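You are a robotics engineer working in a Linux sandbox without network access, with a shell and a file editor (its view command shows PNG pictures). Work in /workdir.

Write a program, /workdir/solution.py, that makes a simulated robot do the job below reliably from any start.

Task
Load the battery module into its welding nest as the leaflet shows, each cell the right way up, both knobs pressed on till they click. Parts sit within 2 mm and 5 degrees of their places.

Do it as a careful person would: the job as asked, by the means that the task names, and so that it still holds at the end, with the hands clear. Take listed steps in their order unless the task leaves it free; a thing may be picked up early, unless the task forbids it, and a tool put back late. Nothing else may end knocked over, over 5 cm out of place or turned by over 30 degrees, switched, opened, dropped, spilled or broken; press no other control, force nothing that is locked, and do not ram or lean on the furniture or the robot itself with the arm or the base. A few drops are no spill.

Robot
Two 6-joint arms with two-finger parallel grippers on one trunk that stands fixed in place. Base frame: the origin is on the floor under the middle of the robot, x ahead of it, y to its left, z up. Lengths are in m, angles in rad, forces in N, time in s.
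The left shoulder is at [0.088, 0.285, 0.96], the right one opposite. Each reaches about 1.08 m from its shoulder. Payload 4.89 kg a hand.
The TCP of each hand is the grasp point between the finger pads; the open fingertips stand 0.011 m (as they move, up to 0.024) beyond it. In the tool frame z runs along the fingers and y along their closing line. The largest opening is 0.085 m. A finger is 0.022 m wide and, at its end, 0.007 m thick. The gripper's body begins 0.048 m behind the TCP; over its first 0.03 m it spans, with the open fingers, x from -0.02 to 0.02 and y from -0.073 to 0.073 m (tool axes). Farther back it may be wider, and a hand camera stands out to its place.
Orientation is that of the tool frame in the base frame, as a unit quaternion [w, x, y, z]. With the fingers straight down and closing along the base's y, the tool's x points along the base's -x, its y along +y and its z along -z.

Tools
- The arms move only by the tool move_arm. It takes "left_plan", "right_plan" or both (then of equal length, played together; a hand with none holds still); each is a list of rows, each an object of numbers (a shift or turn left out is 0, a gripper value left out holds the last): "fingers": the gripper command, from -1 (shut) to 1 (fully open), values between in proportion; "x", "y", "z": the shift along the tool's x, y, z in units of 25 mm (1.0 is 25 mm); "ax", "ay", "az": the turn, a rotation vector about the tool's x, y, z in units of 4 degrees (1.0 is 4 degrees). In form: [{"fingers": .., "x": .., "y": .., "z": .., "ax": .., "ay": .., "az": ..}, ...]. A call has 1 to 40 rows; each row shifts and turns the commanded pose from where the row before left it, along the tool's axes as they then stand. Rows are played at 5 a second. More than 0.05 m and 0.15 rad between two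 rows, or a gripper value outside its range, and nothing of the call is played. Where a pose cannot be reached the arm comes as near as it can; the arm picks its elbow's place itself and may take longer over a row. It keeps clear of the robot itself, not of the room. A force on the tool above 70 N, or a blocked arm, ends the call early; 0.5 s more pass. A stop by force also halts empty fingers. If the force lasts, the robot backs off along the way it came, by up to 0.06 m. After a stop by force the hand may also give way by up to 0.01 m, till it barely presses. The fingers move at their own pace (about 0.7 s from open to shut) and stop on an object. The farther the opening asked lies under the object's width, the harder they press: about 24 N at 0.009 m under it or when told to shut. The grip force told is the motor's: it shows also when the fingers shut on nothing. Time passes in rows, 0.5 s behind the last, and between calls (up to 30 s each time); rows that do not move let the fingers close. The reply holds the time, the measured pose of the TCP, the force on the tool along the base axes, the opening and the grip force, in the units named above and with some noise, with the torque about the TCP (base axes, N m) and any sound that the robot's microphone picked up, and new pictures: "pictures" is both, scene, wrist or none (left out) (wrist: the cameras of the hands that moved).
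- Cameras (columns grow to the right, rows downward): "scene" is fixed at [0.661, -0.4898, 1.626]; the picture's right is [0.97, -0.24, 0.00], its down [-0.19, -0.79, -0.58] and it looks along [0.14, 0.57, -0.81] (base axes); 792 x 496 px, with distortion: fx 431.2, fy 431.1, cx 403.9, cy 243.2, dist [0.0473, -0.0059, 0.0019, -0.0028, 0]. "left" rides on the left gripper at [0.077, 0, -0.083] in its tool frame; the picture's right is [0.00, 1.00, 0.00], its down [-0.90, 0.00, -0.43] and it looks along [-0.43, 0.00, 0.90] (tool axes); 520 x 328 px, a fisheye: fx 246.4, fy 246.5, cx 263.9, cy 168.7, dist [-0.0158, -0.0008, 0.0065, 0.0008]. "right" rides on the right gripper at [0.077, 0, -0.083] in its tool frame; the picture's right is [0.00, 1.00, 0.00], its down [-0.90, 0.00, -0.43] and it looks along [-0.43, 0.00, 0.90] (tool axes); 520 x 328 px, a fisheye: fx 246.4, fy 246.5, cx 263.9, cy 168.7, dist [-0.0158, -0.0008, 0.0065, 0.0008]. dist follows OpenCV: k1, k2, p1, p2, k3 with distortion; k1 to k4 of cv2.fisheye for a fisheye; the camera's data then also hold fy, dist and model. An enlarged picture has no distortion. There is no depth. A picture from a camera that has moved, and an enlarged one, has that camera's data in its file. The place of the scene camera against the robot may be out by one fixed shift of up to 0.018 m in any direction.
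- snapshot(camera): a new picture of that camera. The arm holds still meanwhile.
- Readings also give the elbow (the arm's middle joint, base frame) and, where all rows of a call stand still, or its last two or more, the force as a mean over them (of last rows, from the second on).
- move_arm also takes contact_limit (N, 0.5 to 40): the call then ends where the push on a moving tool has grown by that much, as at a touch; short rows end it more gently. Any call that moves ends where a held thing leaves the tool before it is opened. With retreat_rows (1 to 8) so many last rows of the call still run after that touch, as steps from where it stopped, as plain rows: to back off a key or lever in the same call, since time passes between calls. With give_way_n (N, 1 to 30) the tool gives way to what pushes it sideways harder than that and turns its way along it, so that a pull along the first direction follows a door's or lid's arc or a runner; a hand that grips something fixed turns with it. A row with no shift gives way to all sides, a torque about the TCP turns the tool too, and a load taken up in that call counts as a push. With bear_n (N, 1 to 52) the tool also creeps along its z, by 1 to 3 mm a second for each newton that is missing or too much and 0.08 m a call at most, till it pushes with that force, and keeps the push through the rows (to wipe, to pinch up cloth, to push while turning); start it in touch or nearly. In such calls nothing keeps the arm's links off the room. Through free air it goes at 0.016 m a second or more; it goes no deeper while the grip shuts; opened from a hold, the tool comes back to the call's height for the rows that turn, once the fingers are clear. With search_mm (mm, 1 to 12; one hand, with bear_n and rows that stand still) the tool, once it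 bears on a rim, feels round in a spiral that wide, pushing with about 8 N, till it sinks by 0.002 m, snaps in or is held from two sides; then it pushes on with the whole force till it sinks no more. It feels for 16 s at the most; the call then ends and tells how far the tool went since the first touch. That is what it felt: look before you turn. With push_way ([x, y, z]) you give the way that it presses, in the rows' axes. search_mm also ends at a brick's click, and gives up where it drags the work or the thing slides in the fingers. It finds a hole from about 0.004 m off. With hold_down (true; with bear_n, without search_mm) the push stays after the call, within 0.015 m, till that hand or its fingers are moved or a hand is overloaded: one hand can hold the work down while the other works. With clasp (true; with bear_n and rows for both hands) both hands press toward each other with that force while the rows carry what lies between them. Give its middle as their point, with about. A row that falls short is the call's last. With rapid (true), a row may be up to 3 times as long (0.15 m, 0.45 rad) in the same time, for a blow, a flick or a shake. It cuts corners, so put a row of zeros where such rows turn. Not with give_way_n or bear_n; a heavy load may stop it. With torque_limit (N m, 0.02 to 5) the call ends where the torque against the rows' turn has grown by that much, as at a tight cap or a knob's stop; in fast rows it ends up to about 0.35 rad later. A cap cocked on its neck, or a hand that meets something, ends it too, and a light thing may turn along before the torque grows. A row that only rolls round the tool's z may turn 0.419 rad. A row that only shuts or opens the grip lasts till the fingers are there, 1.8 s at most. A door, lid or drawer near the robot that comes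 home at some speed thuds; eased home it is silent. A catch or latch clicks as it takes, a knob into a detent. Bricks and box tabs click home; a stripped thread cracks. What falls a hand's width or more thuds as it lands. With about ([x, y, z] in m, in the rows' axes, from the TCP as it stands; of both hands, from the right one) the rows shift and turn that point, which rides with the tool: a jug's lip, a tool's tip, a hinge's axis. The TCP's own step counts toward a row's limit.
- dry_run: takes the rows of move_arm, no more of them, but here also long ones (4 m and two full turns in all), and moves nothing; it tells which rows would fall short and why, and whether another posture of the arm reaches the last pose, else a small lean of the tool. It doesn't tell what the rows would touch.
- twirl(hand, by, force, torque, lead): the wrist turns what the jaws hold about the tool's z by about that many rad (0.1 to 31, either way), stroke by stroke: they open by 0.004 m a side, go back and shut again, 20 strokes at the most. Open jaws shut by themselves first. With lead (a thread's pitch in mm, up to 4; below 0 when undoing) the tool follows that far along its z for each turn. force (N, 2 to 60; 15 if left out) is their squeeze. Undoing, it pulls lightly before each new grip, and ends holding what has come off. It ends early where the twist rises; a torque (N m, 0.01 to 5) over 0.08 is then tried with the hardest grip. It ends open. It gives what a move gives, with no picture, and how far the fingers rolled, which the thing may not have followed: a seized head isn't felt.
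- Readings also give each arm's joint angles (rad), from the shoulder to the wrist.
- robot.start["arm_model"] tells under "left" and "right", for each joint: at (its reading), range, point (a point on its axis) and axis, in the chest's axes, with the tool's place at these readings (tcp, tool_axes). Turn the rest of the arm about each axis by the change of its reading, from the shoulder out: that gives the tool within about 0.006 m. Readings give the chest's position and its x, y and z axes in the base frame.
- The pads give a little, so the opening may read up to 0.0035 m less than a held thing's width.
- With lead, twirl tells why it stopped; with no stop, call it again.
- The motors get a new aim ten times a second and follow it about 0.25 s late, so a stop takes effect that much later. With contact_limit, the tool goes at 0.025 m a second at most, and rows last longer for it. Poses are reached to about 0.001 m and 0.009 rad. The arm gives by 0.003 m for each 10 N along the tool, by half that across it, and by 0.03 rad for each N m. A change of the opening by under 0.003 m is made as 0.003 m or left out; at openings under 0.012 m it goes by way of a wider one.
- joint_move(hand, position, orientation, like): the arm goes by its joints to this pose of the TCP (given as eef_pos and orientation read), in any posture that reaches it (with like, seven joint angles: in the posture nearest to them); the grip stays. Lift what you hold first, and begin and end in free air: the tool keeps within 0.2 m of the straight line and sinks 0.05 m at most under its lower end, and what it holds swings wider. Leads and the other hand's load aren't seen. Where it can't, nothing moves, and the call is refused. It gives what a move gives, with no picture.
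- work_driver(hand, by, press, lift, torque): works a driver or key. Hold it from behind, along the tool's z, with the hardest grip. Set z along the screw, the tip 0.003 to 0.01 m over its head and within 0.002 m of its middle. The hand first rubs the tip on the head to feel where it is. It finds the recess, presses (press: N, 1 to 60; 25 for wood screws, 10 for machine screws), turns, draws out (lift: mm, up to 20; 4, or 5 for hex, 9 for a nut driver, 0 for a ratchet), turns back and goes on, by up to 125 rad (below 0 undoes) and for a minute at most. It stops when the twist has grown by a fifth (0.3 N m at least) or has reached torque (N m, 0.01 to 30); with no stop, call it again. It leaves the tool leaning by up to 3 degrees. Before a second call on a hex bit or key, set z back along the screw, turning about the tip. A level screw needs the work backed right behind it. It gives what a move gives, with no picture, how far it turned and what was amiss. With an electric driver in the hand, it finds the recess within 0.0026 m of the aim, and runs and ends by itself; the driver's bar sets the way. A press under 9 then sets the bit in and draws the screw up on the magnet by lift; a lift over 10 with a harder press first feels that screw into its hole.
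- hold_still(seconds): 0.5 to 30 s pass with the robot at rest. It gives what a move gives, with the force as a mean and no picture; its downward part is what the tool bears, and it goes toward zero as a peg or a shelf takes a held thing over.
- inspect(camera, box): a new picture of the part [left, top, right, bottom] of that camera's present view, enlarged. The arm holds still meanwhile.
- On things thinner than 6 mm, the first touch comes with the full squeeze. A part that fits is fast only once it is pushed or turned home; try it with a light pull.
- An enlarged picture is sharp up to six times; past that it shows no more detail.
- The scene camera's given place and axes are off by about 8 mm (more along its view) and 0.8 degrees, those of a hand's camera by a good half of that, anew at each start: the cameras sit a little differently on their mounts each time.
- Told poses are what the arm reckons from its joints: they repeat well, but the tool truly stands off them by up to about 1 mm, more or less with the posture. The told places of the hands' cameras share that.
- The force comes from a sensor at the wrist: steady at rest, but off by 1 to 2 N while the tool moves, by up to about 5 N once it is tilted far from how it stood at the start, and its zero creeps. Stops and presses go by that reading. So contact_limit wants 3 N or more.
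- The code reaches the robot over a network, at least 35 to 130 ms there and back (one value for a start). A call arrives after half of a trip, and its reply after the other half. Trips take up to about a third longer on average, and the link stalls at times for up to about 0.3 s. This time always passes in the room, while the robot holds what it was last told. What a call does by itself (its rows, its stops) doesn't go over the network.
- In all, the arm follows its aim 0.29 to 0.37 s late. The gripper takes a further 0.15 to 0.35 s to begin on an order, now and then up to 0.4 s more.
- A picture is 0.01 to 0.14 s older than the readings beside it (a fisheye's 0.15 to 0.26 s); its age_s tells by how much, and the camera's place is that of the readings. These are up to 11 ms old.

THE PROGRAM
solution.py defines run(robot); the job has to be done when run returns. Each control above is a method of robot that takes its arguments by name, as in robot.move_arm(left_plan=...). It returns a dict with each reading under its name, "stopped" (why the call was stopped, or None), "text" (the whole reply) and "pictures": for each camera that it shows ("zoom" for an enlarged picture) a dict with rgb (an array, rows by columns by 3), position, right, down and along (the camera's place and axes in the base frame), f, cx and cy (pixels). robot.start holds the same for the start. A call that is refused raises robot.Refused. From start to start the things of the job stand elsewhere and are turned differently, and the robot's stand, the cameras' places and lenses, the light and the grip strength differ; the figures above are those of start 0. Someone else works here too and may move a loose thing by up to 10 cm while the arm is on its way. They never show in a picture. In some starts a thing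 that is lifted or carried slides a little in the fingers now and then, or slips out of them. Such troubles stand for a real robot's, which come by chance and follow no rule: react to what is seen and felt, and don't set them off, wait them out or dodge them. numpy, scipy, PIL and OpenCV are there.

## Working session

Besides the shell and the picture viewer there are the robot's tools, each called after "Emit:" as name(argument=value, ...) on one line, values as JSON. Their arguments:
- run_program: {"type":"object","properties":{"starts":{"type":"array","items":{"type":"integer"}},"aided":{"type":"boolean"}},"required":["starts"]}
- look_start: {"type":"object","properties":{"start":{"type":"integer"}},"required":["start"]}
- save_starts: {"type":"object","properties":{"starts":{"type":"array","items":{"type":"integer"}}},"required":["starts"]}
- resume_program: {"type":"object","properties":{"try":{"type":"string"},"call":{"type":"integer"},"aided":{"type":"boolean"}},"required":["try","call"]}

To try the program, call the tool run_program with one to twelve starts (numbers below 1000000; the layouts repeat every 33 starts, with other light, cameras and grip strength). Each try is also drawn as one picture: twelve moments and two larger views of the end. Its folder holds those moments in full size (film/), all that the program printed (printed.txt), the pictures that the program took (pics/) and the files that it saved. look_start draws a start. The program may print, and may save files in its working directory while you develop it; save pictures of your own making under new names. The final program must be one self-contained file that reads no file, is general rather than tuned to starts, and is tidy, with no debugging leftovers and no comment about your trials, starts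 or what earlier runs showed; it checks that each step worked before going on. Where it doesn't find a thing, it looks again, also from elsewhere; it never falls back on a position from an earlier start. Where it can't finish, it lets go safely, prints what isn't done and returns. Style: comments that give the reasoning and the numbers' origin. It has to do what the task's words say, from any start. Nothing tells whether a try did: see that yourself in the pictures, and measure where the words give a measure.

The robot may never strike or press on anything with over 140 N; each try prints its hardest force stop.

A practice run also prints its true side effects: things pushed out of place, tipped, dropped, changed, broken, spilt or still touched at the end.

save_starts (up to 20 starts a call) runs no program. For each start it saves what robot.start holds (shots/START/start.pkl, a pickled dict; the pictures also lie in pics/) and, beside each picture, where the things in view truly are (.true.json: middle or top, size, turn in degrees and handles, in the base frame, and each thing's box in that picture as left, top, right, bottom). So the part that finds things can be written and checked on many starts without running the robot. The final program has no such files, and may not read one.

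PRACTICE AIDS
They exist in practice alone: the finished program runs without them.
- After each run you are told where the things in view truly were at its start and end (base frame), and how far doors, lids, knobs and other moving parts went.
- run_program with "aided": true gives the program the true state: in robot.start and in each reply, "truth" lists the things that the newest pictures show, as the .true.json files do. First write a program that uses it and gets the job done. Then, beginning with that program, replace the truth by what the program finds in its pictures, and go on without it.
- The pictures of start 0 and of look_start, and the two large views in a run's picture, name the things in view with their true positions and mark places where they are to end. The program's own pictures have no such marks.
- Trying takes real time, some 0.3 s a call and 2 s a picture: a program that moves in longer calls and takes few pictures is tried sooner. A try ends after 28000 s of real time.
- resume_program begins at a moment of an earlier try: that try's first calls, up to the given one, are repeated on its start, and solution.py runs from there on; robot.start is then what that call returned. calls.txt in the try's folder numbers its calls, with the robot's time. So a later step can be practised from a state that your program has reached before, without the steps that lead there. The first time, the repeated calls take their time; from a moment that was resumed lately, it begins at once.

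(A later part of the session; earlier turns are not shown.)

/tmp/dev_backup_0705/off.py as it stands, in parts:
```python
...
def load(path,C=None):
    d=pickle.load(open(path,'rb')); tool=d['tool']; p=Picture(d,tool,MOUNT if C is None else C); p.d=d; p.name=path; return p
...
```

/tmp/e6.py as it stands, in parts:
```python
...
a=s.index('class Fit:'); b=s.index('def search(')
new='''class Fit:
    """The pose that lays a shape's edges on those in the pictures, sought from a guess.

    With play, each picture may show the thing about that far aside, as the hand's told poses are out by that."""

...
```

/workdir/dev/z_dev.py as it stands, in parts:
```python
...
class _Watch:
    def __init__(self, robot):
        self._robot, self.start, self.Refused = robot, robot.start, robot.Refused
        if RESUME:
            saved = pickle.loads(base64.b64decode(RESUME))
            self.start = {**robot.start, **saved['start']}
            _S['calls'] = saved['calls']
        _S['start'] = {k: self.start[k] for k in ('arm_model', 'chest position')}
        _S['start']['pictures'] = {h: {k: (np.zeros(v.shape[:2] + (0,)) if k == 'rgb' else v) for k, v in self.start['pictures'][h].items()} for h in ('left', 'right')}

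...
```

Emit:
run_program(starts=[149,150,151,152,153,154,155,156,157,158,159,160])

```text
start 149: the program ran to its end; ended at 953 s after 429 calls; force stops 0; side effects: none; picture: runs/047_start149/film.png
truly, at the start (base frame, m): insulating plate middle [0.732, -0.31, 0.752], turned -91.0 degrees; lower cell frame middle [0.942, -0.144, 0.769], turned -90.0 degrees; upper cell frame middle [0.807, -0.307, 0.758], turned -90.0 degrees; battery cell middle [0.828, 0.339, 0.775], turned -90.0 degrees; battery cell middle [1.005, 0.319, 0.775], turned 28.0 degrees; battery cell middle [0.828, 0.287, 0.775], turned -90.0 degrees; battery cell middle [1.011, 0.17, 0.775], turned 136.0 degrees; battery cell middle [0.828, 0.235, 0.775], turned -90.0 degrees; battery cell middle [0.946, 0.256, 0.775], turned -36.0 degrees; battery cell middle [0.828, 0.183, 0.775], turned -90.0 degrees; battery cell middle [0.93, 0.133, 0.775], turned 79.0 degrees; battery cell middle [0.825, 0.087, 0.775], turned -123.0 degrees; battery cell middle [0.882, 0.131, 0.775], turned -90.0 degrees; bridge bus bar middle [0.675, 0.011, 0.746], turned -154.0 degrees; bridge bus bar middle [0.933, 0.047, 0.746], turned 118.0 degrees; terminal bus bar middle [0.635, -0.096, 0.746], turned 165.0 degrees
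truly, at the end (base frame, m): insulating plate middle [0.835, -0.04, 0.757], turned 90.0 degrees; lower cell frame middle [0.835, -0.04, 0.788], turned -90.0 degrees; upper cell frame middle [0.835, -0.04, 0.825], turned -90.0 degrees; battery cell middle [0.848, -0.014, 0.794], turned 127.0 degrees; battery cell middle [0.822, -0.066, 0.794], turned -128.0 degrees; battery cell middle [0.848, -0.066, 0.794], turned -15.0 degrees; battery cell middle [0.822, -0.092, 0.794], turned 82.0 degrees; battery cell middle [0.822, 0.012, 0.794], turned -44.0 degrees; battery cell middle [0.822, -0.014, 0.794], turned -29.0 degrees; battery cell middle [0.848, -0.092, 0.794], turned -60.0 degrees; battery cell middle [0.822, -0.04, 0.794], turned 44.0 degrees; battery cell middle [0.848, -0.04, 0.794], turned -17.0 degrees; battery cell middle [0.848, 0.012, 0.794], turned -61.0 degrees; bridge bus bar middle [0.835, -0.002, 0.835], turned 90.0 degrees; bridge bus bar middle [0.834, -0.053, 0.835], turned 90.0 degrees; terminal bus bar middle [0.835, -0.093, 0.835], turned -90.0 degrees
The module is loaded and both knobs have clicked.

start 150: the program ran to its end; ended at 1031 s after 454 calls; force stops 0; side effects: none; picture: runs/047_start150/film.png
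truly, at the start (base frame, m): insulating plate middle [0.735, -0.26, 0.752], turned -90.0 degrees; lower cell frame middle [0.929, -0.379, 0.775], turned 83.0 degrees; upper cell frame middle [0.812, -0.259, 0.758], turned -92.0 degrees; battery cell middle [0.844, 0.424, 0.775], turned 121.0 degrees; battery cell middle [1.024, 0.328, 0.775], turned 164.0 degrees; battery cell middle [0.828, 0.337, 0.775], turned -90.0 degrees; battery cell middle [0.963, 0.298, 0.775], turned 97.0 degrees; battery cell middle [0.828, 0.285, 0.775], turned -90.0 degrees; battery cell middle [0.882, 0.285, 0.775], turned -90.0 degrees; battery cell middle [0.828, 0.233, 0.775], turned -90.0 degrees; battery cell middle [0.882, 0.233, 0.775], turned -90.0 degrees; battery cell middle [0.69, 0.082, 0.775], turned 31.0 degrees; battery cell middle [0.882, 0.181, 0.775], turned -90.0 degrees; bridge bus bar middle [0.93, -0.052, 0.746], turned 30.0 degrees; bridge bus bar middle [0.755, 0.028, 0.746], turned -171.0 degrees; terminal bus bar middle [0.718, 0.137, 0.746], turned -108.0 degrees
truly, at the end (base frame, m): insulating plate middle [0.835, 0.01, 0.757], turned -90.0 degrees; lower cell frame middle [0.835, 0.01, 0.788], turned 90.0 degrees; upper cell frame middle [0.835, 0.01, 0.825], turned -90.0 degrees; battery cell middle [0.848, 0.036, 0.794], turned 67.0 degrees; battery cell middle [0.822, -0.042, 0.794], turned 119.0 degrees; battery cell middle [0.848, 0.062, 0.794], turned -136.0 degrees; battery cell middle [0.822, -0.016, 0.794], turned 31.0 degrees; battery cell middle [0.848, -0.016, 0.794], turned -29.0 degrees; battery cell middle [0.822, 0.036, 0.794], turned 0.0 degrees; battery cell middle [0.848, -0.042, 0.794], turned -135.0 degrees; battery cell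 middle [0.822, 0.01, 0.794], turned -115.0 degrees; battery cell middle [0.848, 0.01, 0.794], turned 15.0 degrees; battery cell middle [0.822, 0.062, 0.794], turned -6.0 degrees; bridge bus bar middle [0.836, 0.049, 0.835], turned 90.0 degrees; bridge bus bar middle [0.835, -0.002, 0.835], turned 90.0 degrees; terminal bus bar middle [0.835, -0.043, 0.835], turned -90.0 degrees
Trying again: the fingers missed the bridge bus bar
The module is loaded and both knobs have clicked.

start 151: the program ran to its end; ended at 975 s after 421 calls; force stops 0; side effects: none; picture: runs/047_start151/film.png
truly, at the start (base frame, m): insulating plate middle [0.735, -0.31, 0.752], turned -90.0 degrees; lower cell frame middle [0.628, -0.286, 0.769], turned 81.0 degrees; upper cell frame middle [0.823, -0.344, 0.758], turned -100.0 degrees; battery cell middle [0.828, 0.339, 0.775], turned -90.0 degrees; battery cell middle [0.951, 0.32, 0.775], turned -25.0 degrees; battery cell middle [0.828, 0.287, 0.775], turned -90.0 degrees; battery cell middle [0.924, 0.271, 0.775], turned -34.0 degrees; battery cell middle [0.828, 0.235, 0.775], turned -90.0 degrees; battery cell middle [0.882, 0.235, 0.775], turned -90.0 degrees; battery cell middle [0.828, 0.183, 0.775], turned -90.0 degrees; battery cell middle [0.882, 0.183, 0.775], turned -90.0 degrees; battery cell middle [0.783, 0.116, 0.775], turned -125.0 degrees; battery cell middle [0.882, 0.131, 0.775], turned -90.0 degrees; bridge bus bar middle [0.746, -0.025, 0.746], turned 68.0 degrees; bridge bus bar middle [0.942, -0.196, 0.746], turned -31.0 degrees; terminal bus bar middle [0.934, -0.071, 0.746], turned 127.0 degrees
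truly, at the end (base frame, m): insulating plate middle [0.835, -0.04, 0.757], turned -90.0 degrees; lower cell frame middle [0.835, -0.04, 0.788], turned 90.0 degrees; upper cell frame middle [0.835, -0.04, 0.825], turned -90.0 degrees; battery cell middle [0.848, -0.014, 0.794], turned 120.0 degrees; battery cell middle [0.848, -0.066, 0.794], turned -171.0 degrees; battery cell middle [0.848, -0.04, 0.794], turned -150.0 degrees; battery cell middle [0.822, -0.014, 0.794], turned -128.0 degrees; battery cell middle [0.822, 0.012, 0.794], turned -24.0 degrees; battery cell middle [0.822, -0.04, 0.794], turned -115.0 degrees; battery cell middle [0.822, -0.066, 0.794], turned -91.0 degrees; battery cell middle [0.848, 0.012, 0.794], turned -141.0 degrees; battery cell middle [0.822, -0.092, 0.794], turned -115.0 degrees; bridge bus bar middle [0.836, -0.001, 0.835], turned 90.0 degrees; bridge bus bar middle [0.835, -0.054, 0.835], turned -90.0 degrees; terminal bus bar middle [0.834, -0.093, 0.835], turned -90.0 degrees; welding mask middle [0.835, -0.04, 0.841], turned 90.0 degrees
The module is loaded and both knobs have clicked.

start 152: the program ran to its end; ended at 924 s after 419 calls; force stops 0; side effects: none; picture: runs/047_start152/film.png
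truly, at the start (base frame, m): insulating plate middle [0.703, -0.397, 0.748], turned -97.0 degrees; lower cell frame middle [0.937, -0.444, 0.777], turned 74.0 degrees; upper cell frame middle [0.826, -0.51, 0.758], turned -90.0 degrees; battery cell middle [0.798, 0.216, 0.775], turned 169.0 degrees; battery cell middle [0.874, 0.189, 0.775], turned 13.0 degrees; battery cell middle [0.828, 0.087, 0.775], turned -90.0 degrees; battery cell middle [0.918, 0.074, 0.775], turned 154.0 degrees; battery cell middle [0.828, 0.035, 0.775], turned -90.0 degrees; battery cell middle [0.882, 0.035, 0.775], turned -90.0 degrees; battery cell middle [0.828, -0.017, 0.775], turned -90.0 degrees; battery cell middle [0.882, -0.017, 0.775], turned -90.0 degrees; battery cell middle [0.802, -0.113, 0.775], turned 2.0 degrees; battery cell middle [0.893, -0.112, 0.775], turned 65.0 degrees; bridge bus bar middle [0.649, -0.165, 0.746], turned 173.0 degrees; bridge bus bar middle [0.676, -0.022, 0.746], turned -61.0 degrees; terminal bus bar middle [0.926, -0.202, 0.746], turned 25.0 degrees
truly, at the end (base frame, m): insulating plate middle [0.835, -0.24, 0.757], turned -90.0 degrees; lower cell frame middle [0.835, -0.24, 0.788], turned 90.0 degrees; upper cell frame middle [0.835, -0.24, 0.825], turned -90.0 degrees; battery cell middle [0.848, -0.214, 0.794], turned 56.0 degrees; battery cell middle [0.848, -0.266, 0.794], turned 176.0 degrees; battery cell middle [0.822, -0.214, 0.794], turned -81.0 degrees; battery cell middle [0.822, -0.292, 0.794], turned 63.0 degrees; battery cell middle [0.822, -0.188, 0.794], turned -135.0 degrees; battery cell middle [0.822, -0.266, 0.794], turned 1.0 degrees; battery cell middle [0.822, -0.24, 0.794], turned -99.0 degrees; battery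 cell middle [0.848, -0.188, 0.794], turned 2.0 degrees; bridge bus bar middle [0.835, -0.201, 0.835], turned 90.0 degrees; bridge bus bar middle [0.834, -0.253, 0.835], turned -90.0 degrees; terminal bus bar middle [0.836, -0.292, 0.835], turned -90.0 degrees; welding mask middle [0.835, -0.24, 0.841], turned -90.0 degrees; lock knob middle [0.835, -0.16, 0.863], turned -105.0 degrees
Trying again: the battery cell slipped out of the fingers
The module is loaded and both knobs have clicked.

start 153: the program ran to its end; ended at 1507 s after 638 calls; force stops 0; side effects: none; picture: runs/047_start153/film.png
truly, at the start (base frame, m): insulating plate middle [0.746, -0.376, 0.752], turned -92.0 degrees; lower cell frame middle [0.933, -0.433, 0.779], turned -113.0 degrees; upper cell frame middle [0.826, -0.41, 0.758], turned -90.0 degrees; battery cell middle [0.699, 0.233, 0.775], turned -90.0 degrees; battery cell middle [0.962, 0.236, 0.775], turned -106.0 degrees; battery cell middle [0.828, 0.187, 0.775], turned -90.0 degrees; battery cell middle [0.882, 0.187, 0.775], turned -90.0 degrees; battery cell middle [0.828, 0.135, 0.775], turned -90.0 degrees; battery cell middle [0.95, 0.12, 0.775], turned 180.0 degrees; battery cell middle [0.828, 0.083, 0.775], turned -90.0 degrees; battery cell middle [0.882, 0.083, 0.775], turned -90.0 degrees; battery cell middle [0.776, 0.013, 0.775], turned -178.0 degrees; battery cell middle [0.882, 0.031, 0.775], turned -90.0 degrees; bridge bus bar middle [0.64, -0.392, 0.746], turned 142.0 degrees; bridge bus bar middle [0.974, -0.186, 0.746], turned 26.0 degrees; terminal bus bar middle [0.835, -0.285, 0.746], turned -97.0 degrees
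truly, at the end (base frame, m): insulating plate middle [0.835, -0.14, 0.757], turned -90.0 degrees; lower cell frame middle [0.835, -0.14, 0.788], turned -90.0 degrees; upper cell frame middle [0.835, -0.14, 0.825], turned -90.0 degrees; battery cell middle [0.848, -0.114, 0.794], turned -46.0 degrees; battery cell middle [0.822, -0.166, 0.794], turned 9.0 degrees; battery cell middle [0.848, -0.166, 0.794], turned -60.0 degrees; battery cell middle [0.822, -0.114, 0.794], turned -80.0 degrees; battery cell middle [0.822, -0.088, 0.794], turned -97.0 degrees; battery cell middle [0.822, -0.192, 0.794], turned 156.0 degrees; battery cell middle [0.848, -0.14, 0.794], turned -75.0 degrees; battery cell middle [0.822, -0.14, 0.794], turned -81.0 degrees; battery cell middle [0.848, -0.088, 0.794], turned -178.0 degrees; bridge bus bar middle [0.835, -0.153, 0.835], turned 90.0 degrees; bridge bus bar middle [0.835, -0.1, 0.835], turned 90.0 degrees; terminal bus bar middle [0.836, -0.193, 0.835], turned -90.0 degrees; welding mask middle [0.835, -0.14, 0.841], turned 90.0 degrees
Trying again: the insulating plate slipped out of the fingers
Trying again: the bridge bus bar slipped out of the fingers
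Trying again: the bridge bus bar doesn't go in
The module is loaded and both knobs have clicked.

start 154: the program ran to its end; ended at 913 s after 404 calls; force stops 0; side effects: none; picture: runs/047_start154/film.png
truly, at the start (base frame, m): insulating plate middle [0.797, -0.31, 0.752], turned -88.0 degrees; lower cell frame middle [1.086, -0.352, 0.769], turned -100.0 degrees; upper cell frame middle [0.876, -0.31, 0.758], turned -90.0 degrees; battery cell middle [0.878, 0.339, 0.775], turned -90.0 degrees; battery cell middle [0.845, 0.463, 0.775], turned 93.0 degrees; battery cell middle [0.878, 0.287, 0.775], turned -90.0 degrees; battery cell middle [0.932, 0.287, 0.775], turned -90.0 degrees; battery cell middle [0.878, 0.235, 0.775], turned -90.0 degrees; battery cell middle [0.932, 0.235, 0.775], turned -90.0 degrees; battery cell middle [0.878, 0.183, 0.775], turned -90.0 degrees; battery cell middle [0.932, 0.183, 0.775], turned -90.0 degrees; battery cell middle [0.878, 0.131, 0.775], turned -90.0 degrees; battery cell middle [0.932, 0.131, 0.775], turned -90.0 degrees; bridge bus bar middle [1.016, 0.146, 0.746], turned 46.0 degrees; bridge bus bar middle [0.787, -0.013, 0.746], turned -73.0 degrees; terminal bus bar middle [0.659, 0.003, 0.746], turned -24.0 degrees
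truly, at the end (base frame, m): insulating plate middle [0.885, -0.04, 0.757], turned -90.0 degrees; lower cell frame middle [0.885, -0.04, 0.788], turned -90.0 degrees; upper cell frame middle [0.885, -0.04, 0.825], turned -90.0 degrees; battery cell middle [0.898, -0.014, 0.794], turned -90.0 degrees; battery cell middle [0.898, 0.012, 0.794], turned 33.0 degrees; battery cell middle [0.898, -0.066, 0.794], turned -60.0 degrees; battery cell middle [0.872, -0.014, 0.794], turned -54.0 degrees; battery cell middle [0.872, 0.012, 0.794], turned -51.0 degrees; battery cell middle [0.872, -0.04, 0.794], turned -142.0 degrees; battery cell middle [0.898, -0.092, 0.794], turned -59.0 degrees; battery cell middle [0.872, -0.066, 0.794], turned -134.0 degrees; battery cell middle [0.898, -0.04, 0.794], turned -60.0 degrees; battery cell middle [0.872, -0.092, 0.794], turned -116.0 degrees; bridge bus bar middle [0.885, -0.053, 0.835], turned 90.0 degrees; bridge bus bar middle [0.885, -0.001, 0.835], turned -90.0 degrees; terminal bus bar middle [0.886, -0.093, 0.835], turned -90.0 degrees
The module is loaded and both knobs have clicked.

start 155: the program ran to its end; ended at 952 s after 442 calls; force stops 0; side effects: none; picture: runs/047_start155/film.png
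truly, at the start (base frame, m): insulating plate middle [0.735, -0.36, 0.752], turned -90.0 degrees; lower cell frame middle [1.035, -0.388, 0.775], turned 14.0 degrees; upper cell frame middle [0.826, -0.368, 0.758], turned -86.0 degrees; battery cell middle [0.828, 0.289, 0.775], turned -90.0 degrees; battery cell middle [0.888, 0.333, 0.775], turned -52.0 degrees; battery cell middle [0.828, 0.237, 0.775], turned -90.0 degrees; battery cell middle [0.882, 0.237, 0.775], turned -90.0 degrees; battery cell middle [0.828, 0.185, 0.775], turned -90.0 degrees; battery cell middle [0.882, 0.185, 0.775], turned -90.0 degrees; battery cell middle [0.828, 0.133, 0.775], turned -90.0 degrees; battery cell middle [0.882, 0.133, 0.775], turned -90.0 degrees; battery cell middle [0.828, 0.081, 0.775], turned -90.0 degrees; battery cell middle [0.882, 0.081, 0.775], turned -90.0 degrees; bridge bus bar middle [0.922, -0.029, 0.746], turned 109.0 degrees; bridge bus bar middle [0.633, -0.368, 0.746], turned 71.0 degrees; terminal bus bar middle [0.747, 0.032, 0.746], turned 49.0 degrees
truly, at the end (base frame, m): insulating plate middle [0.835, -0.09, 0.757], turned -90.0 degrees; lower cell frame middle [0.835, -0.09, 0.788], turned 90.0 degrees; upper cell frame middle [0.835, -0.09, 0.825], turned -90.0 degrees; battery cell middle [0.848, -0.116, 0.794], turned -30.0 degrees; battery cell middle [0.848, -0.064, 0.794], turned -53.0 degrees; battery cell middle [0.822, -0.038, 0.794], turned -38.0 degrees; battery cell middle [0.822, -0.064, 0.794], turned -9.0 degrees; battery cell middle [0.822, -0.09, 0.794], turned -116.0 degrees; battery cell middle [0.822, -0.116, 0.794], turned -89.0 degrees; battery cell middle [0.848, -0.09, 0.794], turned -45.0 degrees; battery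 cell middle [0.822, -0.142, 0.794], turned -112.0 degrees; bridge bus bar middle [0.835, -0.052, 0.835], turned 90.0 degrees; bridge bus bar middle [0.835, -0.103, 0.835], turned 91.0 degrees; terminal bus bar middle [0.835, -0.142, 0.835], turned -90.0 degrees; welding mask middle [0.835, -0.09, 0.841], turned -90.0 degrees; lock knob middle [0.835, -0.17, 0.863], turned 101.0 degrees
The module is loaded and both knobs have clicked.

start 156: the program ran to its end; ended at 1395 s after 601 calls; force stops 0; side effects: none; picture: runs/047_start156/film.png
truly, at the start (base frame, m): insulating plate middle [0.735, -0.31, 0.752], turned -90.0 degrees; lower cell frame middle [0.903, -0.269, 0.779], turned -98.0 degrees; upper cell frame middle [0.639, -0.336, 0.748], turned 96.0 degrees; battery cell middle [0.828, 0.339, 0.775], turned -90.0 degrees; battery cell middle [1.008, 0.207, 0.775], turned 5.0 degrees; battery cell middle [0.828, 0.287, 0.775], turned -90.0 degrees; battery cell middle [0.882, 0.287, 0.775], turned -90.0 degrees; battery cell middle [0.828, 0.235, 0.775], turned -90.0 degrees; battery cell middle [0.882, 0.235, 0.775], turned -90.0 degrees; battery cell middle [0.828, 0.183, 0.775], turned -90.0 degrees; battery cell middle [0.882, 0.183, 0.775], turned -90.0 degrees; battery cell middle [0.806, 0.081, 0.775], turned -81.0 degrees; battery cell middle [0.882, 0.131, 0.775], turned -90.0 degrees; bridge bus bar middle [0.651, -0.029, 0.746], turned -84.0 degrees; bridge bus bar middle [0.93, -0.027, 0.746], turned -15.0 degrees; terminal bus bar middle [0.952, -0.177, 0.746], turned -170.0 degrees
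truly, at the end (base frame, m): insulating plate middle [0.835, -0.04, 0.757], turned -90.0 degrees; lower cell frame middle [0.835, -0.04, 0.788], turned -90.0 degrees; upper cell frame middle [0.835, -0.04, 0.825], turned -90.0 degrees; battery cell middle [0.848, 0.012, 0.794], turned -134.0 degrees; battery cell middle [0.822, -0.092, 0.794], turned -12.0 degrees; battery cell middle [0.848, -0.066, 0.794], turned -15.0 degrees; battery cell middle [0.848, -0.014, 0.794], turned -61.0 degrees; battery cell middle [0.822, 0.012, 0.794], turned -22.0 degrees; battery cell middle [0.822, -0.014, 0.794], turned 0.0 degrees; battery cell middle [0.848, -0.092, 0.794], turned -56.0 degrees; battery cell middle [0.822, -0.04, 0.794], turned -111.0 degrees; battery cell middle [0.848, -0.04, 0.794], turned -6.0 degrees; battery cell middle [0.822, -0.066, 0.794], turned -172.0 degrees; bridge bus bar middle [0.834, -0.053, 0.835], turned -90.0 degrees; bridge bus bar middle [0.835, -0.001, 0.835], turned -90.0 degrees; terminal bus bar middle [0.835, -0.093, 0.835], turned -90.0 degrees
Trying again: the lower cell frame slipped out of the fingers
Trying again: the upper cell frame has slid too far in the fingers
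Trying again: the knob slipped out of the fingers
Trying again: the knob slipped out of the fingers
Trying again: the knob slipped out of the fingers
The module is loaded and both knobs have clicked.

start 157: the program ran to its end; ended at 1530 s after 604 calls; force stops 0; side effects: none; picture: runs/047_start157/film.png
truly, at the start (base frame, m): insulating plate middle [0.691, -0.345, 0.752], turned -93.0 degrees; lower cell frame middle [1.057, -0.32, 0.769], turned 106.0 degrees; upper cell frame middle [0.873, -0.263, 0.758], turned -84.0 degrees; battery cell middle [0.828, 0.339, 0.775], turned -90.0 degrees; battery cell middle [0.739, 0.345, 0.775], turned -29.0 degrees; battery cell middle [0.828, 0.287, 0.775], turned -90.0 degrees; battery cell middle [0.882, 0.287, 0.775], turned -90.0 degrees; battery cell middle [0.828, 0.235, 0.775], turned -90.0 degrees; battery cell middle [0.882, 0.235, 0.775], turned -90.0 degrees; battery cell middle [0.828, 0.183, 0.775], turned -90.0 degrees; battery cell middle [0.916, 0.17, 0.775], turned -56.0 degrees; battery cell middle [0.794, 0.131, 0.775], turned -152.0 degrees; battery cell middle [0.882, 0.131, 0.775], turned -90.0 degrees; bridge bus bar middle [0.93, -0.009, 0.746], turned 151.0 degrees; bridge bus bar middle [0.692, 0.057, 0.746], turned 9.0 degrees; terminal bus bar middle [0.668, -0.052, 0.746], turned -35.0 degrees
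truly, at the end (base frame, m): insulating plate middle [0.835, -0.04, 0.757], turned -90.0 degrees; lower cell frame middle [0.835, -0.04, 0.788], turned -90.0 degrees; upper cell frame middle [0.835, -0.04, 0.825], turned -90.0 degrees; battery cell middle [0.848, -0.014, 0.794], turned -70.0 degrees; battery cell middle [0.848, 0.012, 0.794], turned -77.0 degrees; battery cell middle [0.822, 0.012, 0.794], turned -59.0 degrees; battery cell middle [0.848, -0.066, 0.794], turned -60.0 degrees; battery cell middle [0.848, -0.04, 0.794], turned -105.0 degrees; battery cell middle [0.822, -0.092, 0.794], turned 23.0 degrees; battery cell middle [0.848, -0.092, 0.794], turned -65.0 degrees; battery cell middle [0.822, -0.014, 0.794], turned -53.0 degrees; battery cell middle [0.822, -0.066, 0.794], turned 171.0 degrees; battery cell middle [0.822, -0.04, 0.794], turned -114.0 degrees; bridge bus bar middle [0.835, -0.053, 0.835], turned -90.0 degrees; bridge bus bar middle [0.835, -0.001, 0.835], turned -90.0 degrees; terminal bus bar middle [0.835, -0.093, 0.835], turned -90.0 degrees
Trying again: the lower cell frame is no longer where it was
Trying again: the battery cell slipped out of the fingers
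Trying again: the battery cell slipped out of the fingers
Trying again: the battery cell slipped out of the fingers
The module is loaded and both knobs have clicked.

start 158: the program ran to its end; ended at 1131 s after 454 calls; force stops 0; side effects: none; picture: runs/047_start158/film.png
truly, at the start (base frame, m): insulating plate middle [0.735, -0.31, 0.752], turned -90.0 degrees; lower cell frame middle [1.106, -0.327, 0.769], turned -143.0 degrees; upper cell frame middle [0.891, -0.292, 0.758], turned -86.0 degrees; battery cell middle [0.828, 0.339, 0.775], turned -90.0 degrees; battery cell middle [0.992, 0.263, 0.775], turned -156.0 degrees; battery cell middle [0.828, 0.287, 0.775], turned -90.0 degrees; battery cell middle [0.882, 0.287, 0.775], turned -90.0 degrees; battery cell middle [0.828, 0.235, 0.775], turned -90.0 degrees; battery cell middle [0.882, 0.235, 0.775], turned -90.0 degrees; battery cell middle [0.828, 0.183, 0.775], turned -90.0 degrees; battery cell middle [0.882, 0.183, 0.775], turned -90.0 degrees; battery cell middle [0.775, 0.076, 0.775], turned -80.0 degrees; battery cell middle [0.882, 0.131, 0.775], turned -90.0 degrees; bridge bus bar middle [0.731, 0.015, 0.746], turned -104.0 degrees; bridge bus bar middle [0.645, -0.33, 0.746], turned -175.0 degrees; terminal bus bar middle [0.933, 0.081, 0.746], turned 3.0 degrees
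truly, at the end (base frame, m): insulating plate middle [0.835, -0.04, 0.757], turned 90.0 degrees; lower cell frame middle [0.835, -0.04, 0.788], turned 90.0 degrees; upper cell frame middle [0.835, -0.04, 0.825], turned -90.0 degrees; battery cell middle [0.848, 0.012, 0.794], turned -136.0 degrees; battery cell middle [0.822, -0.066, 0.794], turned 66.0 degrees; battery cell middle [0.848, -0.066, 0.794], turned -15.0 degrees; battery cell middle [0.848, -0.014, 0.794], turned -60.0 degrees; battery cell middle [0.822, 0.012, 0.794], turned -22.0 degrees; battery cell middle [0.822, -0.014, 0.794], turned 1.0 degrees; battery cell middle [0.848, -0.092, 0.794], turned -60.0 degrees; battery cell middle [0.822, -0.04, 0.794], turned -114.0 degrees; battery cell middle [0.848, -0.04, 0.794], turned -80.0 degrees; battery cell middle [0.822, -0.092, 0.794], turned -113.0 degrees; bridge bus bar middle [0.835, -0.053, 0.835], turned -90.0 degrees; bridge bus bar middle [0.836, -0.001, 0.835], turned 90.0 degrees; welding mask middle [0.835, -0.04, 0.841], turned 90.0 degrees
Trying again: the fingers missed the lower cell frame
The module is loaded and both knobs have clicked.

start 159: the program ran to its end; ended at 1012 s after 442 calls; force stops 0; side effects: none; picture: runs/047_start159/film.png
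truly, at the start (base frame, m): insulating plate middle [0.71, -0.329, 0.752], turned -87.0 degrees; lower cell frame middle [1.029, -0.329, 0.774], turned 59.0 degrees; upper cell frame middle [0.85, -0.301, 0.758], turned 90.0 degrees; battery cell middle [0.828, 0.339, 0.775], turned -90.0 degrees; battery cell middle [0.914, 0.367, 0.775], turned -64.0 degrees; battery cell middle [0.828, 0.287, 0.775], turned -90.0 degrees; battery cell middle [0.882, 0.287, 0.775], turned -90.0 degrees; battery cell middle [0.828, 0.235, 0.775], turned -90.0 degrees; battery cell middle [0.882, 0.235, 0.775], turned -90.0 degrees; battery cell middle [0.828, 0.183, 0.775], turned -90.0 degrees; battery cell middle [0.882, 0.183, 0.775], turned -90.0 degrees; battery cell middle [0.831, 0.086, 0.775], turned 109.0 degrees; battery cell middle [0.882, 0.131, 0.775], turned -90.0 degrees; bridge bus bar middle [0.639, -0.088, 0.746], turned -132.0 degrees; bridge bus bar middle [0.654, 0.019, 0.746], turned 57.0 degrees; terminal bus bar middle [0.93, -0.038, 0.746], turned -180.0 degrees
truly, at the end (base frame, m): insulating plate middle [0.835, -0.04, 0.757], turned 90.0 degrees; lower cell frame middle [0.835, -0.04, 0.788], turned -90.0 degrees; upper cell frame middle [0.835, -0.04, 0.825], turned -90.0 degrees; battery cell middle [0.848, 0.012, 0.794], turned -135.0 degrees; battery cell middle [0.848, -0.014, 0.794], turned -71.0 degrees; battery cell middle [0.848, -0.066, 0.794], turned -14.0 degrees; battery cell middle [0.822, -0.014, 0.794], turned 0.0 degrees; battery cell middle [0.822, 0.012, 0.794], turned -24.0 degrees; battery cell middle [0.822, -0.04, 0.794], turned -114.0 degrees; battery cell middle [0.848, -0.092, 0.794], turned -60.0 degrees; battery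 cell middle [0.822, -0.066, 0.794], turned -89.0 degrees; battery cell middle [0.848, -0.04, 0.794], turned -147.0 degrees; battery cell middle [0.822, -0.092, 0.794], turned -117.0 degrees; bridge bus bar middle [0.834, -0.054, 0.835], turned -90.0 degrees; bridge bus bar middle [0.834, -0.001, 0.835], turned -90.0 degrees; terminal bus bar middle [0.835, -0.092, 0.835], turned -90.0 degrees
The module is loaded and both knobs have clicked.

start 160: the program ran to its end; ended at 1339 s after 551 calls; force stops 0; side effects: none; picture: runs/047_start160/film.png
truly, at the start (base frame, m): insulating plate middle [0.745, -0.26, 0.752], turned -88.0 degrees; lower cell frame middle [1.05, -0.325, 0.769], turned -146.0 degrees; upper cell frame middle [0.826, -0.26, 0.758], turned -90.0 degrees; battery cell middle [0.795, 0.412, 0.775], turned -38.0 degrees; battery cell middle [0.956, 0.282, 0.775], turned -154.0 degrees; battery cell middle [0.828, 0.337, 0.775], turned -90.0 degrees; battery cell middle [0.882, 0.337, 0.775], turned -90.0 degrees; battery cell middle [0.828, 0.285, 0.775], turned -90.0 degrees; battery cell middle [0.882, 0.285, 0.775], turned -90.0 degrees; battery cell middle [0.828, 0.233, 0.775], turned -90.0 degrees; battery cell middle [0.882, 0.233, 0.775], turned -90.0 degrees; battery cell middle [0.785, 0.182, 0.775], turned 57.0 degrees; battery cell middle [0.882, 0.181, 0.775], turned -90.0 degrees; bridge bus bar middle [0.661, -0.07, 0.746], turned -42.0 degrees; bridge bus bar middle [0.917, -0.014, 0.746], turned 31.0 degrees; terminal bus bar middle [0.719, 0.067, 0.746], turned -32.0 degrees
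truly, at the end (base frame, m): insulating plate middle [0.835, 0.01, 0.757], turned 90.0 degrees; lower cell frame middle [0.835, 0.01, 0.788], turned -90.0 degrees; upper cell frame middle [0.835, 0.01, 0.825], turned -90.0 degrees; battery cell middle [0.848, 0.062, 0.794], turned -83.0 degrees; battery cell middle [0.822, -0.016, 0.794], turned -76.0 degrees; battery cell middle [0.848, -0.016, 0.794], turned -87.0 degrees; battery cell middle [0.848, 0.036, 0.794], turned -90.0 degrees; battery cell middle [0.848, -0.042, 0.794], turned 10.0 degrees; battery cell middle [0.822, 0.036, 0.794], turned -11.0 degrees; battery cell middle [0.822, 0.062, 0.794], turned -46.0 degrees; battery cell middle [0.822, 0.01, 0.794], turned -112.0 degrees; battery cell middle [0.848, 0.01, 0.794], turned 102.0 degrees; battery cell middle [0.822, -0.042, 0.794], turned -116.0 degrees; bridge bus bar middle [0.835, -0.003, 0.835], turned -90.0 degrees; bridge bus bar middle [0.835, 0.049, 0.835], turned -90.0 degrees; terminal bus bar middle [0.835, -0.042, 0.835], turned -90.0 degrees
Trying again: the bridge bus bar slipped out of the fingers
Trying again: the battery cell slipped out of the fingers
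Trying again: the battery cell slipped out of the fingers
The module is loaded and both knobs have clicked.
```

View /workdir/runs/047_start156/film.png

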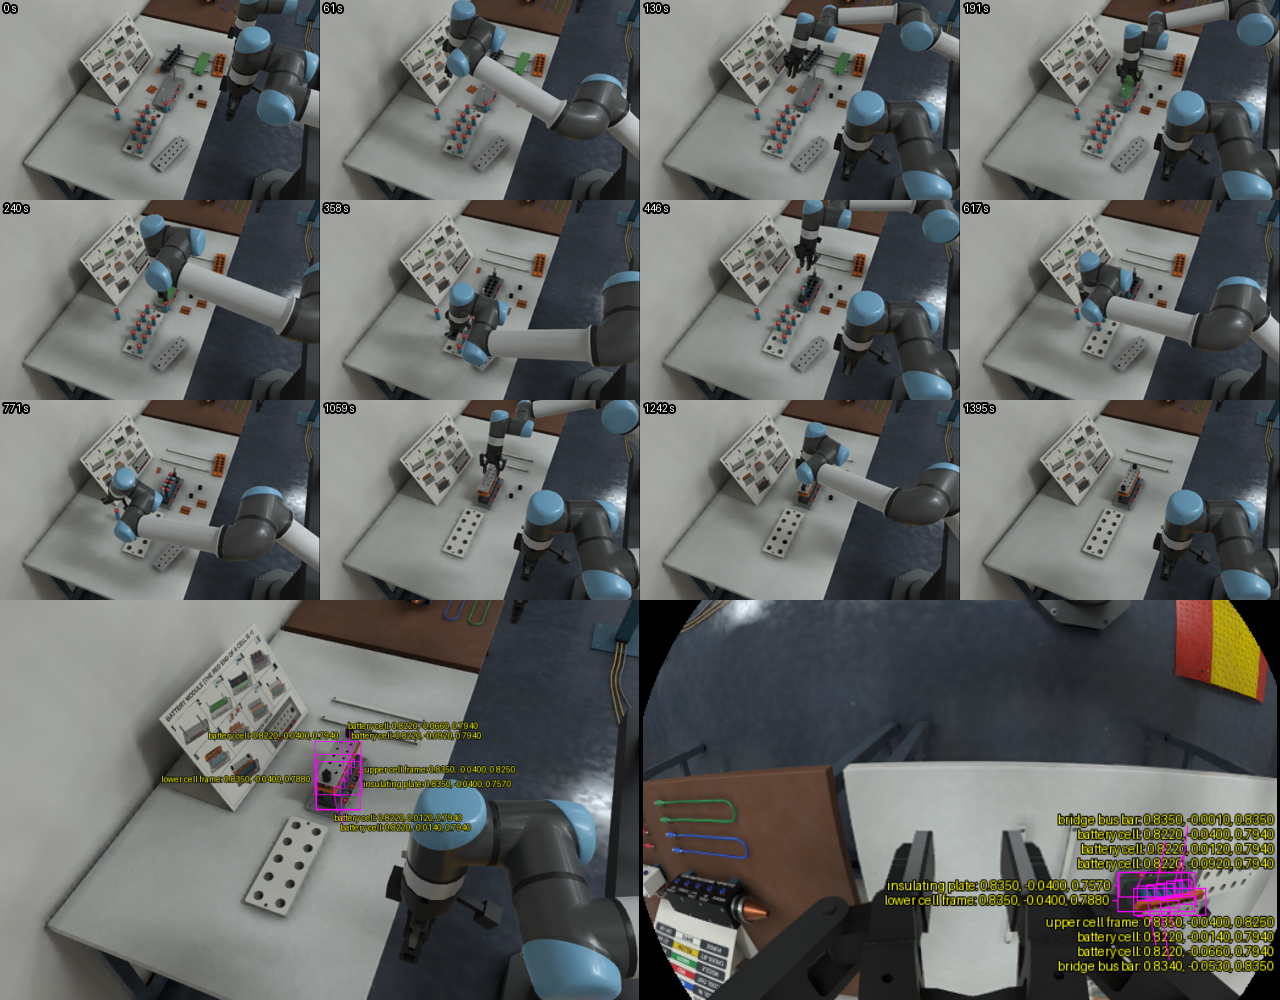

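```bash
cd /workdir && ls runs/047_start156 runs/047_start156/film && ls runs/047_start156/pics | tail -8 && tail -25 runs/047_start156/calls.txt | cut -c1-260; cat dev/mont.py
```

```text
runs/047_start156:
calls.txt
film
film.png
pics
printed.txt
solution.py

runs/047_start156/film:
00_0s.png
01_61s.png
02_130s.png
03_191s.png
04_240s.png
05_358s.png
06_446s.png
07_617s.png
08_771s.png
09_1059s.png
10_1242s.png
11_1395s.png
635_zoom.json
635_zoom.png
637_zoom.json
637_zoom.png
642_zoom.json
642_zoom.png
650_zoom.json
650_zoom.png
577 1341.2 s move_arm
578 1342.5 s move_arm
579 1345.2 s move_arm
580 1350.8 s move_arm
581 1350.9 s inspect
582 1356.6 s move_arm
583 1358.0 s move_arm
584 1360.0 s move_arm
585 1360.1 s inspect
586 1364.8 s move_arm
587 1364.9 s inspect
588 1370.4 s move_arm
589 1371.8 s move_arm
590 1374.4 s move_arm
591 1377.2 s move_arm
592 1377.3 s inspect
593 1379.7 s move_arm
594 1381.5 s move_arm
595 1384.5 s move_arm
596 1387.3 s move_arm
597 1388.7 s move_arm
598 1390.1 s move_arm
599 1390.2 s inspect
600 1394.1 s move_arm
601 1395.3 s move_arm
import sys
from PIL import Image
def mont(files,cols,out='/workdir/view/a.png',scale=1):
    ims=[Image.open(f).convert('RGB') for f in files]
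    if scale!=1: ims=[i.resize((int(i.width*scale),int(i.height*scale)),Image.LANCZOS) for i in ims]
    w=max(i.width for i in ims);h=max(i.height for i in ims)
    W=Image.new('RGB',(w*cols,h*((len(ims)+cols-1)//cols)))
    for k,i in enumerate(ims): W.paste(i,((k%cols)*w,(k//cols)*h))
    W.save(out)
if __name__=='__main__':
    d=sys.argv[1]; cols=int(sys.argv[2]); scale=float(sys.argv[3])
    mont([d+'/'+n+'.png' for n in sys.argv[4:]],cols,scale=scale)
```

```bash
cd /workdir && cat runs/047_start156/pics/650_zoom.json | head -c 600; echo; python3 - <<'E'
import json,glob,numpy as np,cv2
nest={149:(.835,-.04),150:(.835,.01),151:(.835,-.04),152:(.835,-.24),153:(.835,-.14),154:(.885,-.04),155:(.835,-.09),156:(.835,-.04),157:(.835,-.04),158:(.835,-.04),159:(.835,-.04),160:(.835,.01)}
A=[];B=[]
for s,(x,y) in nest.items():
    fs=sorted(glob.glob(f'runs/047_start{s}/pics/*_zoom.png'),key=lambda f:int(f.split('/')[-1].split('_')[0]))
    best=None
    for f in fs:
        d=json.load(open(f[:-3]+'json'))
        p=np.array(d['position']);R=np.array([d['right'],d['down'],d['along']])
        P=np.array([(x+a,y+b,.829) for a in(-.013,.013) for b in(-.052,-.026,0,.026,.052)])
        X=(P-p)@R.T
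        if X[:,2].min()<.05 or X[:,2].max()>.36: continue
        u=X[:,:2]/X[:,2:]*d['f']+(d['cx'],d['cy'])
        im=cv2.imread(f)
        if u.min()<15 or (u>np.array(im.shape[1::-1])-15).any(): continue
        b,g,r=np.moveaxis(im.astype(float),-1,0)
        red=((r>1.6*g)&(r>1.4*b)&(g<1.25*b)&(r>50)).astype(np.float32)
        k=int(.012*d['f']/X[:,2].mean())
        v=[red[max(0,int(q[1])-k):int(q[1])+k,max(0,int(q[0])-k):int(q[0])+k].mean() for q in u]
        blue=((b>1.3*r)&(g>1.15*r)).astype(np.float32)
        w=[blue[max(0,int(q[1])-k):int(q[1])+k,max(0,int(q[0])-k):int(q[0])+k].mean() for q in u]
        sc=np.minimum(np.array(v)+np.array(w),.12).sum()+1e-5*fs.index(f)
        if best is None or sc>best[0]: best=(sc,f,u,im)
    sc,f,u,im=best
    c=u.mean(0);h=max(np.abs(u-c).max()*1.7,60)
    M=np.array([[160/h,0,160-160/h*c[0]],[0,160/h,160-160/h*c[1]]])
    t=cv2.warpAffine(im,M,(320,320));cv2.putText(t,f'{s} {f.split("/")[-1][:3]}',(4,18),0,.6,(0,255,255),2);A.append(t)
    t=cv2.resize(cv2.imread(fs[-1]),(320,320),interpolation=cv2.INTER_AREA);cv2.putText(t,f'{s}',(4,18),0,.6,(0,255,255),2);B.append(t)
for n,L in (('a',A),('b',B)): cv2.imwrite(f'view/{n}.png',np.vstack([np.hstack(L[i:i+4]) for i in (0,4,8)]))
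E
```

```text
{"position": [0.796, -0.1856, 0.9958], "right": [-0.8639, 0.5037, -0.005], "down": [0.4536, 0.7821, 0.4273], "along": [0.2191, 0.3668, -0.9041], "f": 735.5, "cx": 232.9, "cy": 218.2, "age_s": 0.214}
```

View /workdir/view/a.png

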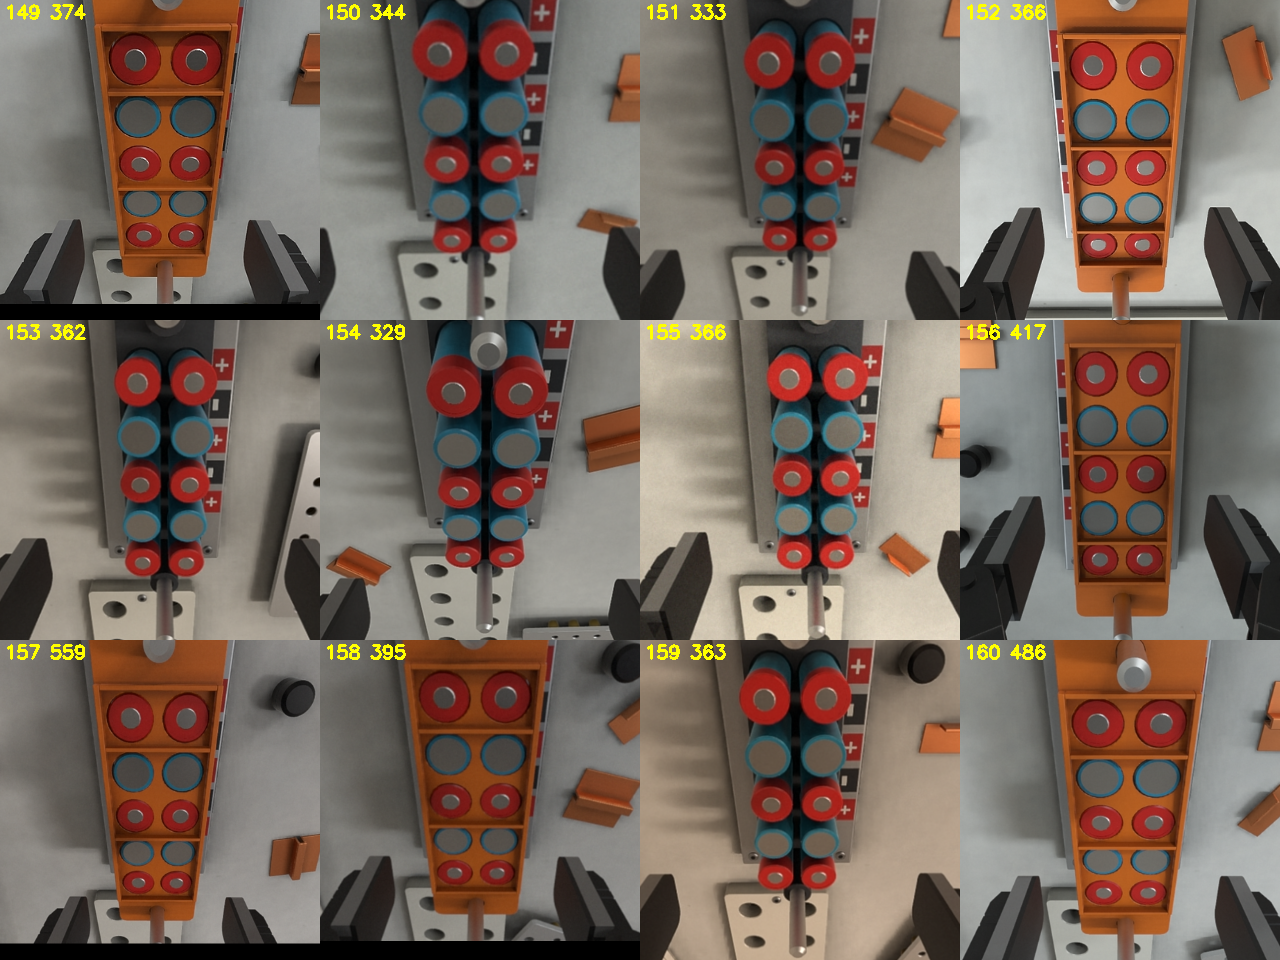

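View /workdir/view/b.png

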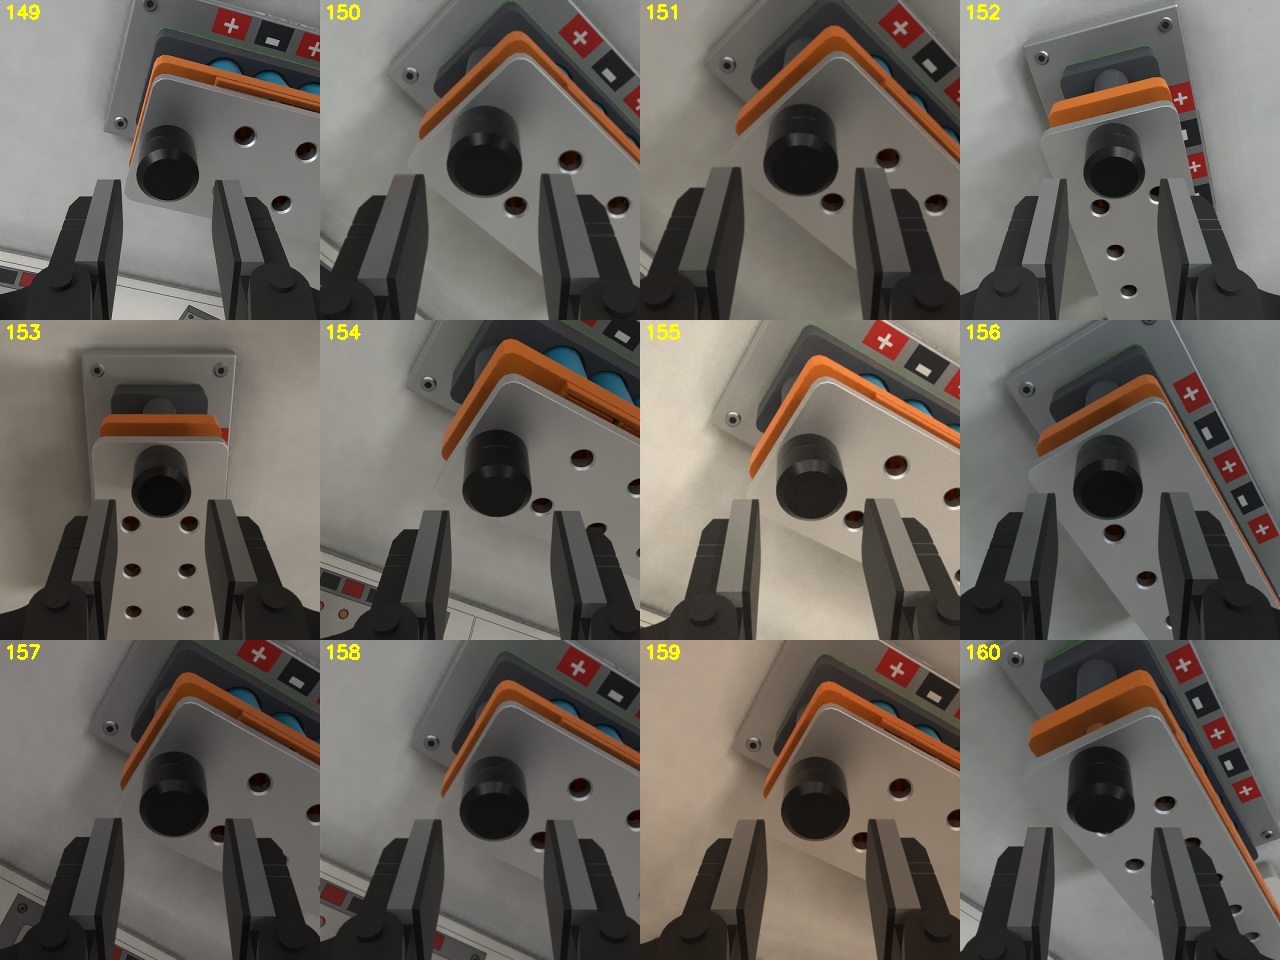

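```bash
cd /workdir && python3 - <<'E'
import json,glob,numpy as np,cv2
nest={149:(.835,-.04),150:(.835,.01),151:(.835,-.04),152:(.835,-.24),153:(.835,-.14),154:(.885,-.04),155:(.835,-.09),156:(.835,-.04),157:(.835,-.04),158:(.835,-.04),159:(.835,-.04),160:(.835,.01)}
A=[];B=[]
for s,(x,y) in nest.items():
    f=sorted(glob.glob(f'runs/047_start{s}/film/*.png'))[-1]
    im=cv2.imread(f); h,w=im.shape[:2]
    t=cv2.resize(im,(426,int(426*h/w)),interpolation=cv2.INTER_AREA);cv2.putText(t,f'{s}',(4,18),0,.6,(0,255,255),2);A.append(t)
    # the picture in which the most copper shows on the stack: bars placed, before the mask
    fs=sorted(glob.glob(f'runs/047_start{s}/pics/*_zoom.png'),key=lambda f:int(f.split('/')[-1].split('_')[0]))
    best=None
    for f in fs[-110:]:
        d=json.load(open(f[:-3]+'json'))
        p=np.array(d['position']);R=np.array([d['right'],d['down'],d['along']])
        P=np.array([(x+a,y+b,.831) for a in(-.013,.013) for b in(-.052,-.026,0,.026,.052)])
        X=(P-p)@R.T
        if X[:,2].min()<.05 or X[:,2].max()>.36: continue
        u=X[:,:2]/X[:,2:]*d['f']+(d['cx'],d['cy'])
        im=cv2.imread(f)
        if u.min()<8 or (u>np.array(im.shape[1::-1])-8).any(): continue
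        b,g,r=np.moveaxis(im.astype(float),-1,0)
        cu=((r>1.3*g)&(g>1.25*b)).astype(np.float32)
        k=max(2,int(.006*d['f']/X[:,2].mean()))
        sc=np.round(np.mean([cu[max(0,int(q[1])-k):int(q[1])+k,max(0,int(q[0])-k):int(q[0])+k].mean() for q in u]),1)+1e-4*fs.index(f)
        if best is None or sc>best[0]: best=(sc,f,u,im)
    sc,f,u,im=best
    c=u.mean(0);h=max(np.abs(u-c).max()*1.7,60)
    t=cv2.warpAffine(im,np.array([[160/h,0,160-160/h*c[0]],[0,160/h,160-160/h*c[1]]]),(320,320));cv2.putText(t,f'{s} {f.split("/")[-1][:3]}',(4,18),0,.6,(0,255,255),2);B.append(t)
cv2.imwrite('view/a.png',np.vstack([np.hstack(A[i:i+3]) for i in (0,3,6,9)]))
cv2.imwrite('view/b.png',np.vstack([np.hstack(B[i:i+4]) for i in (0,4,8)]))
E
```

```text
(no output)
```

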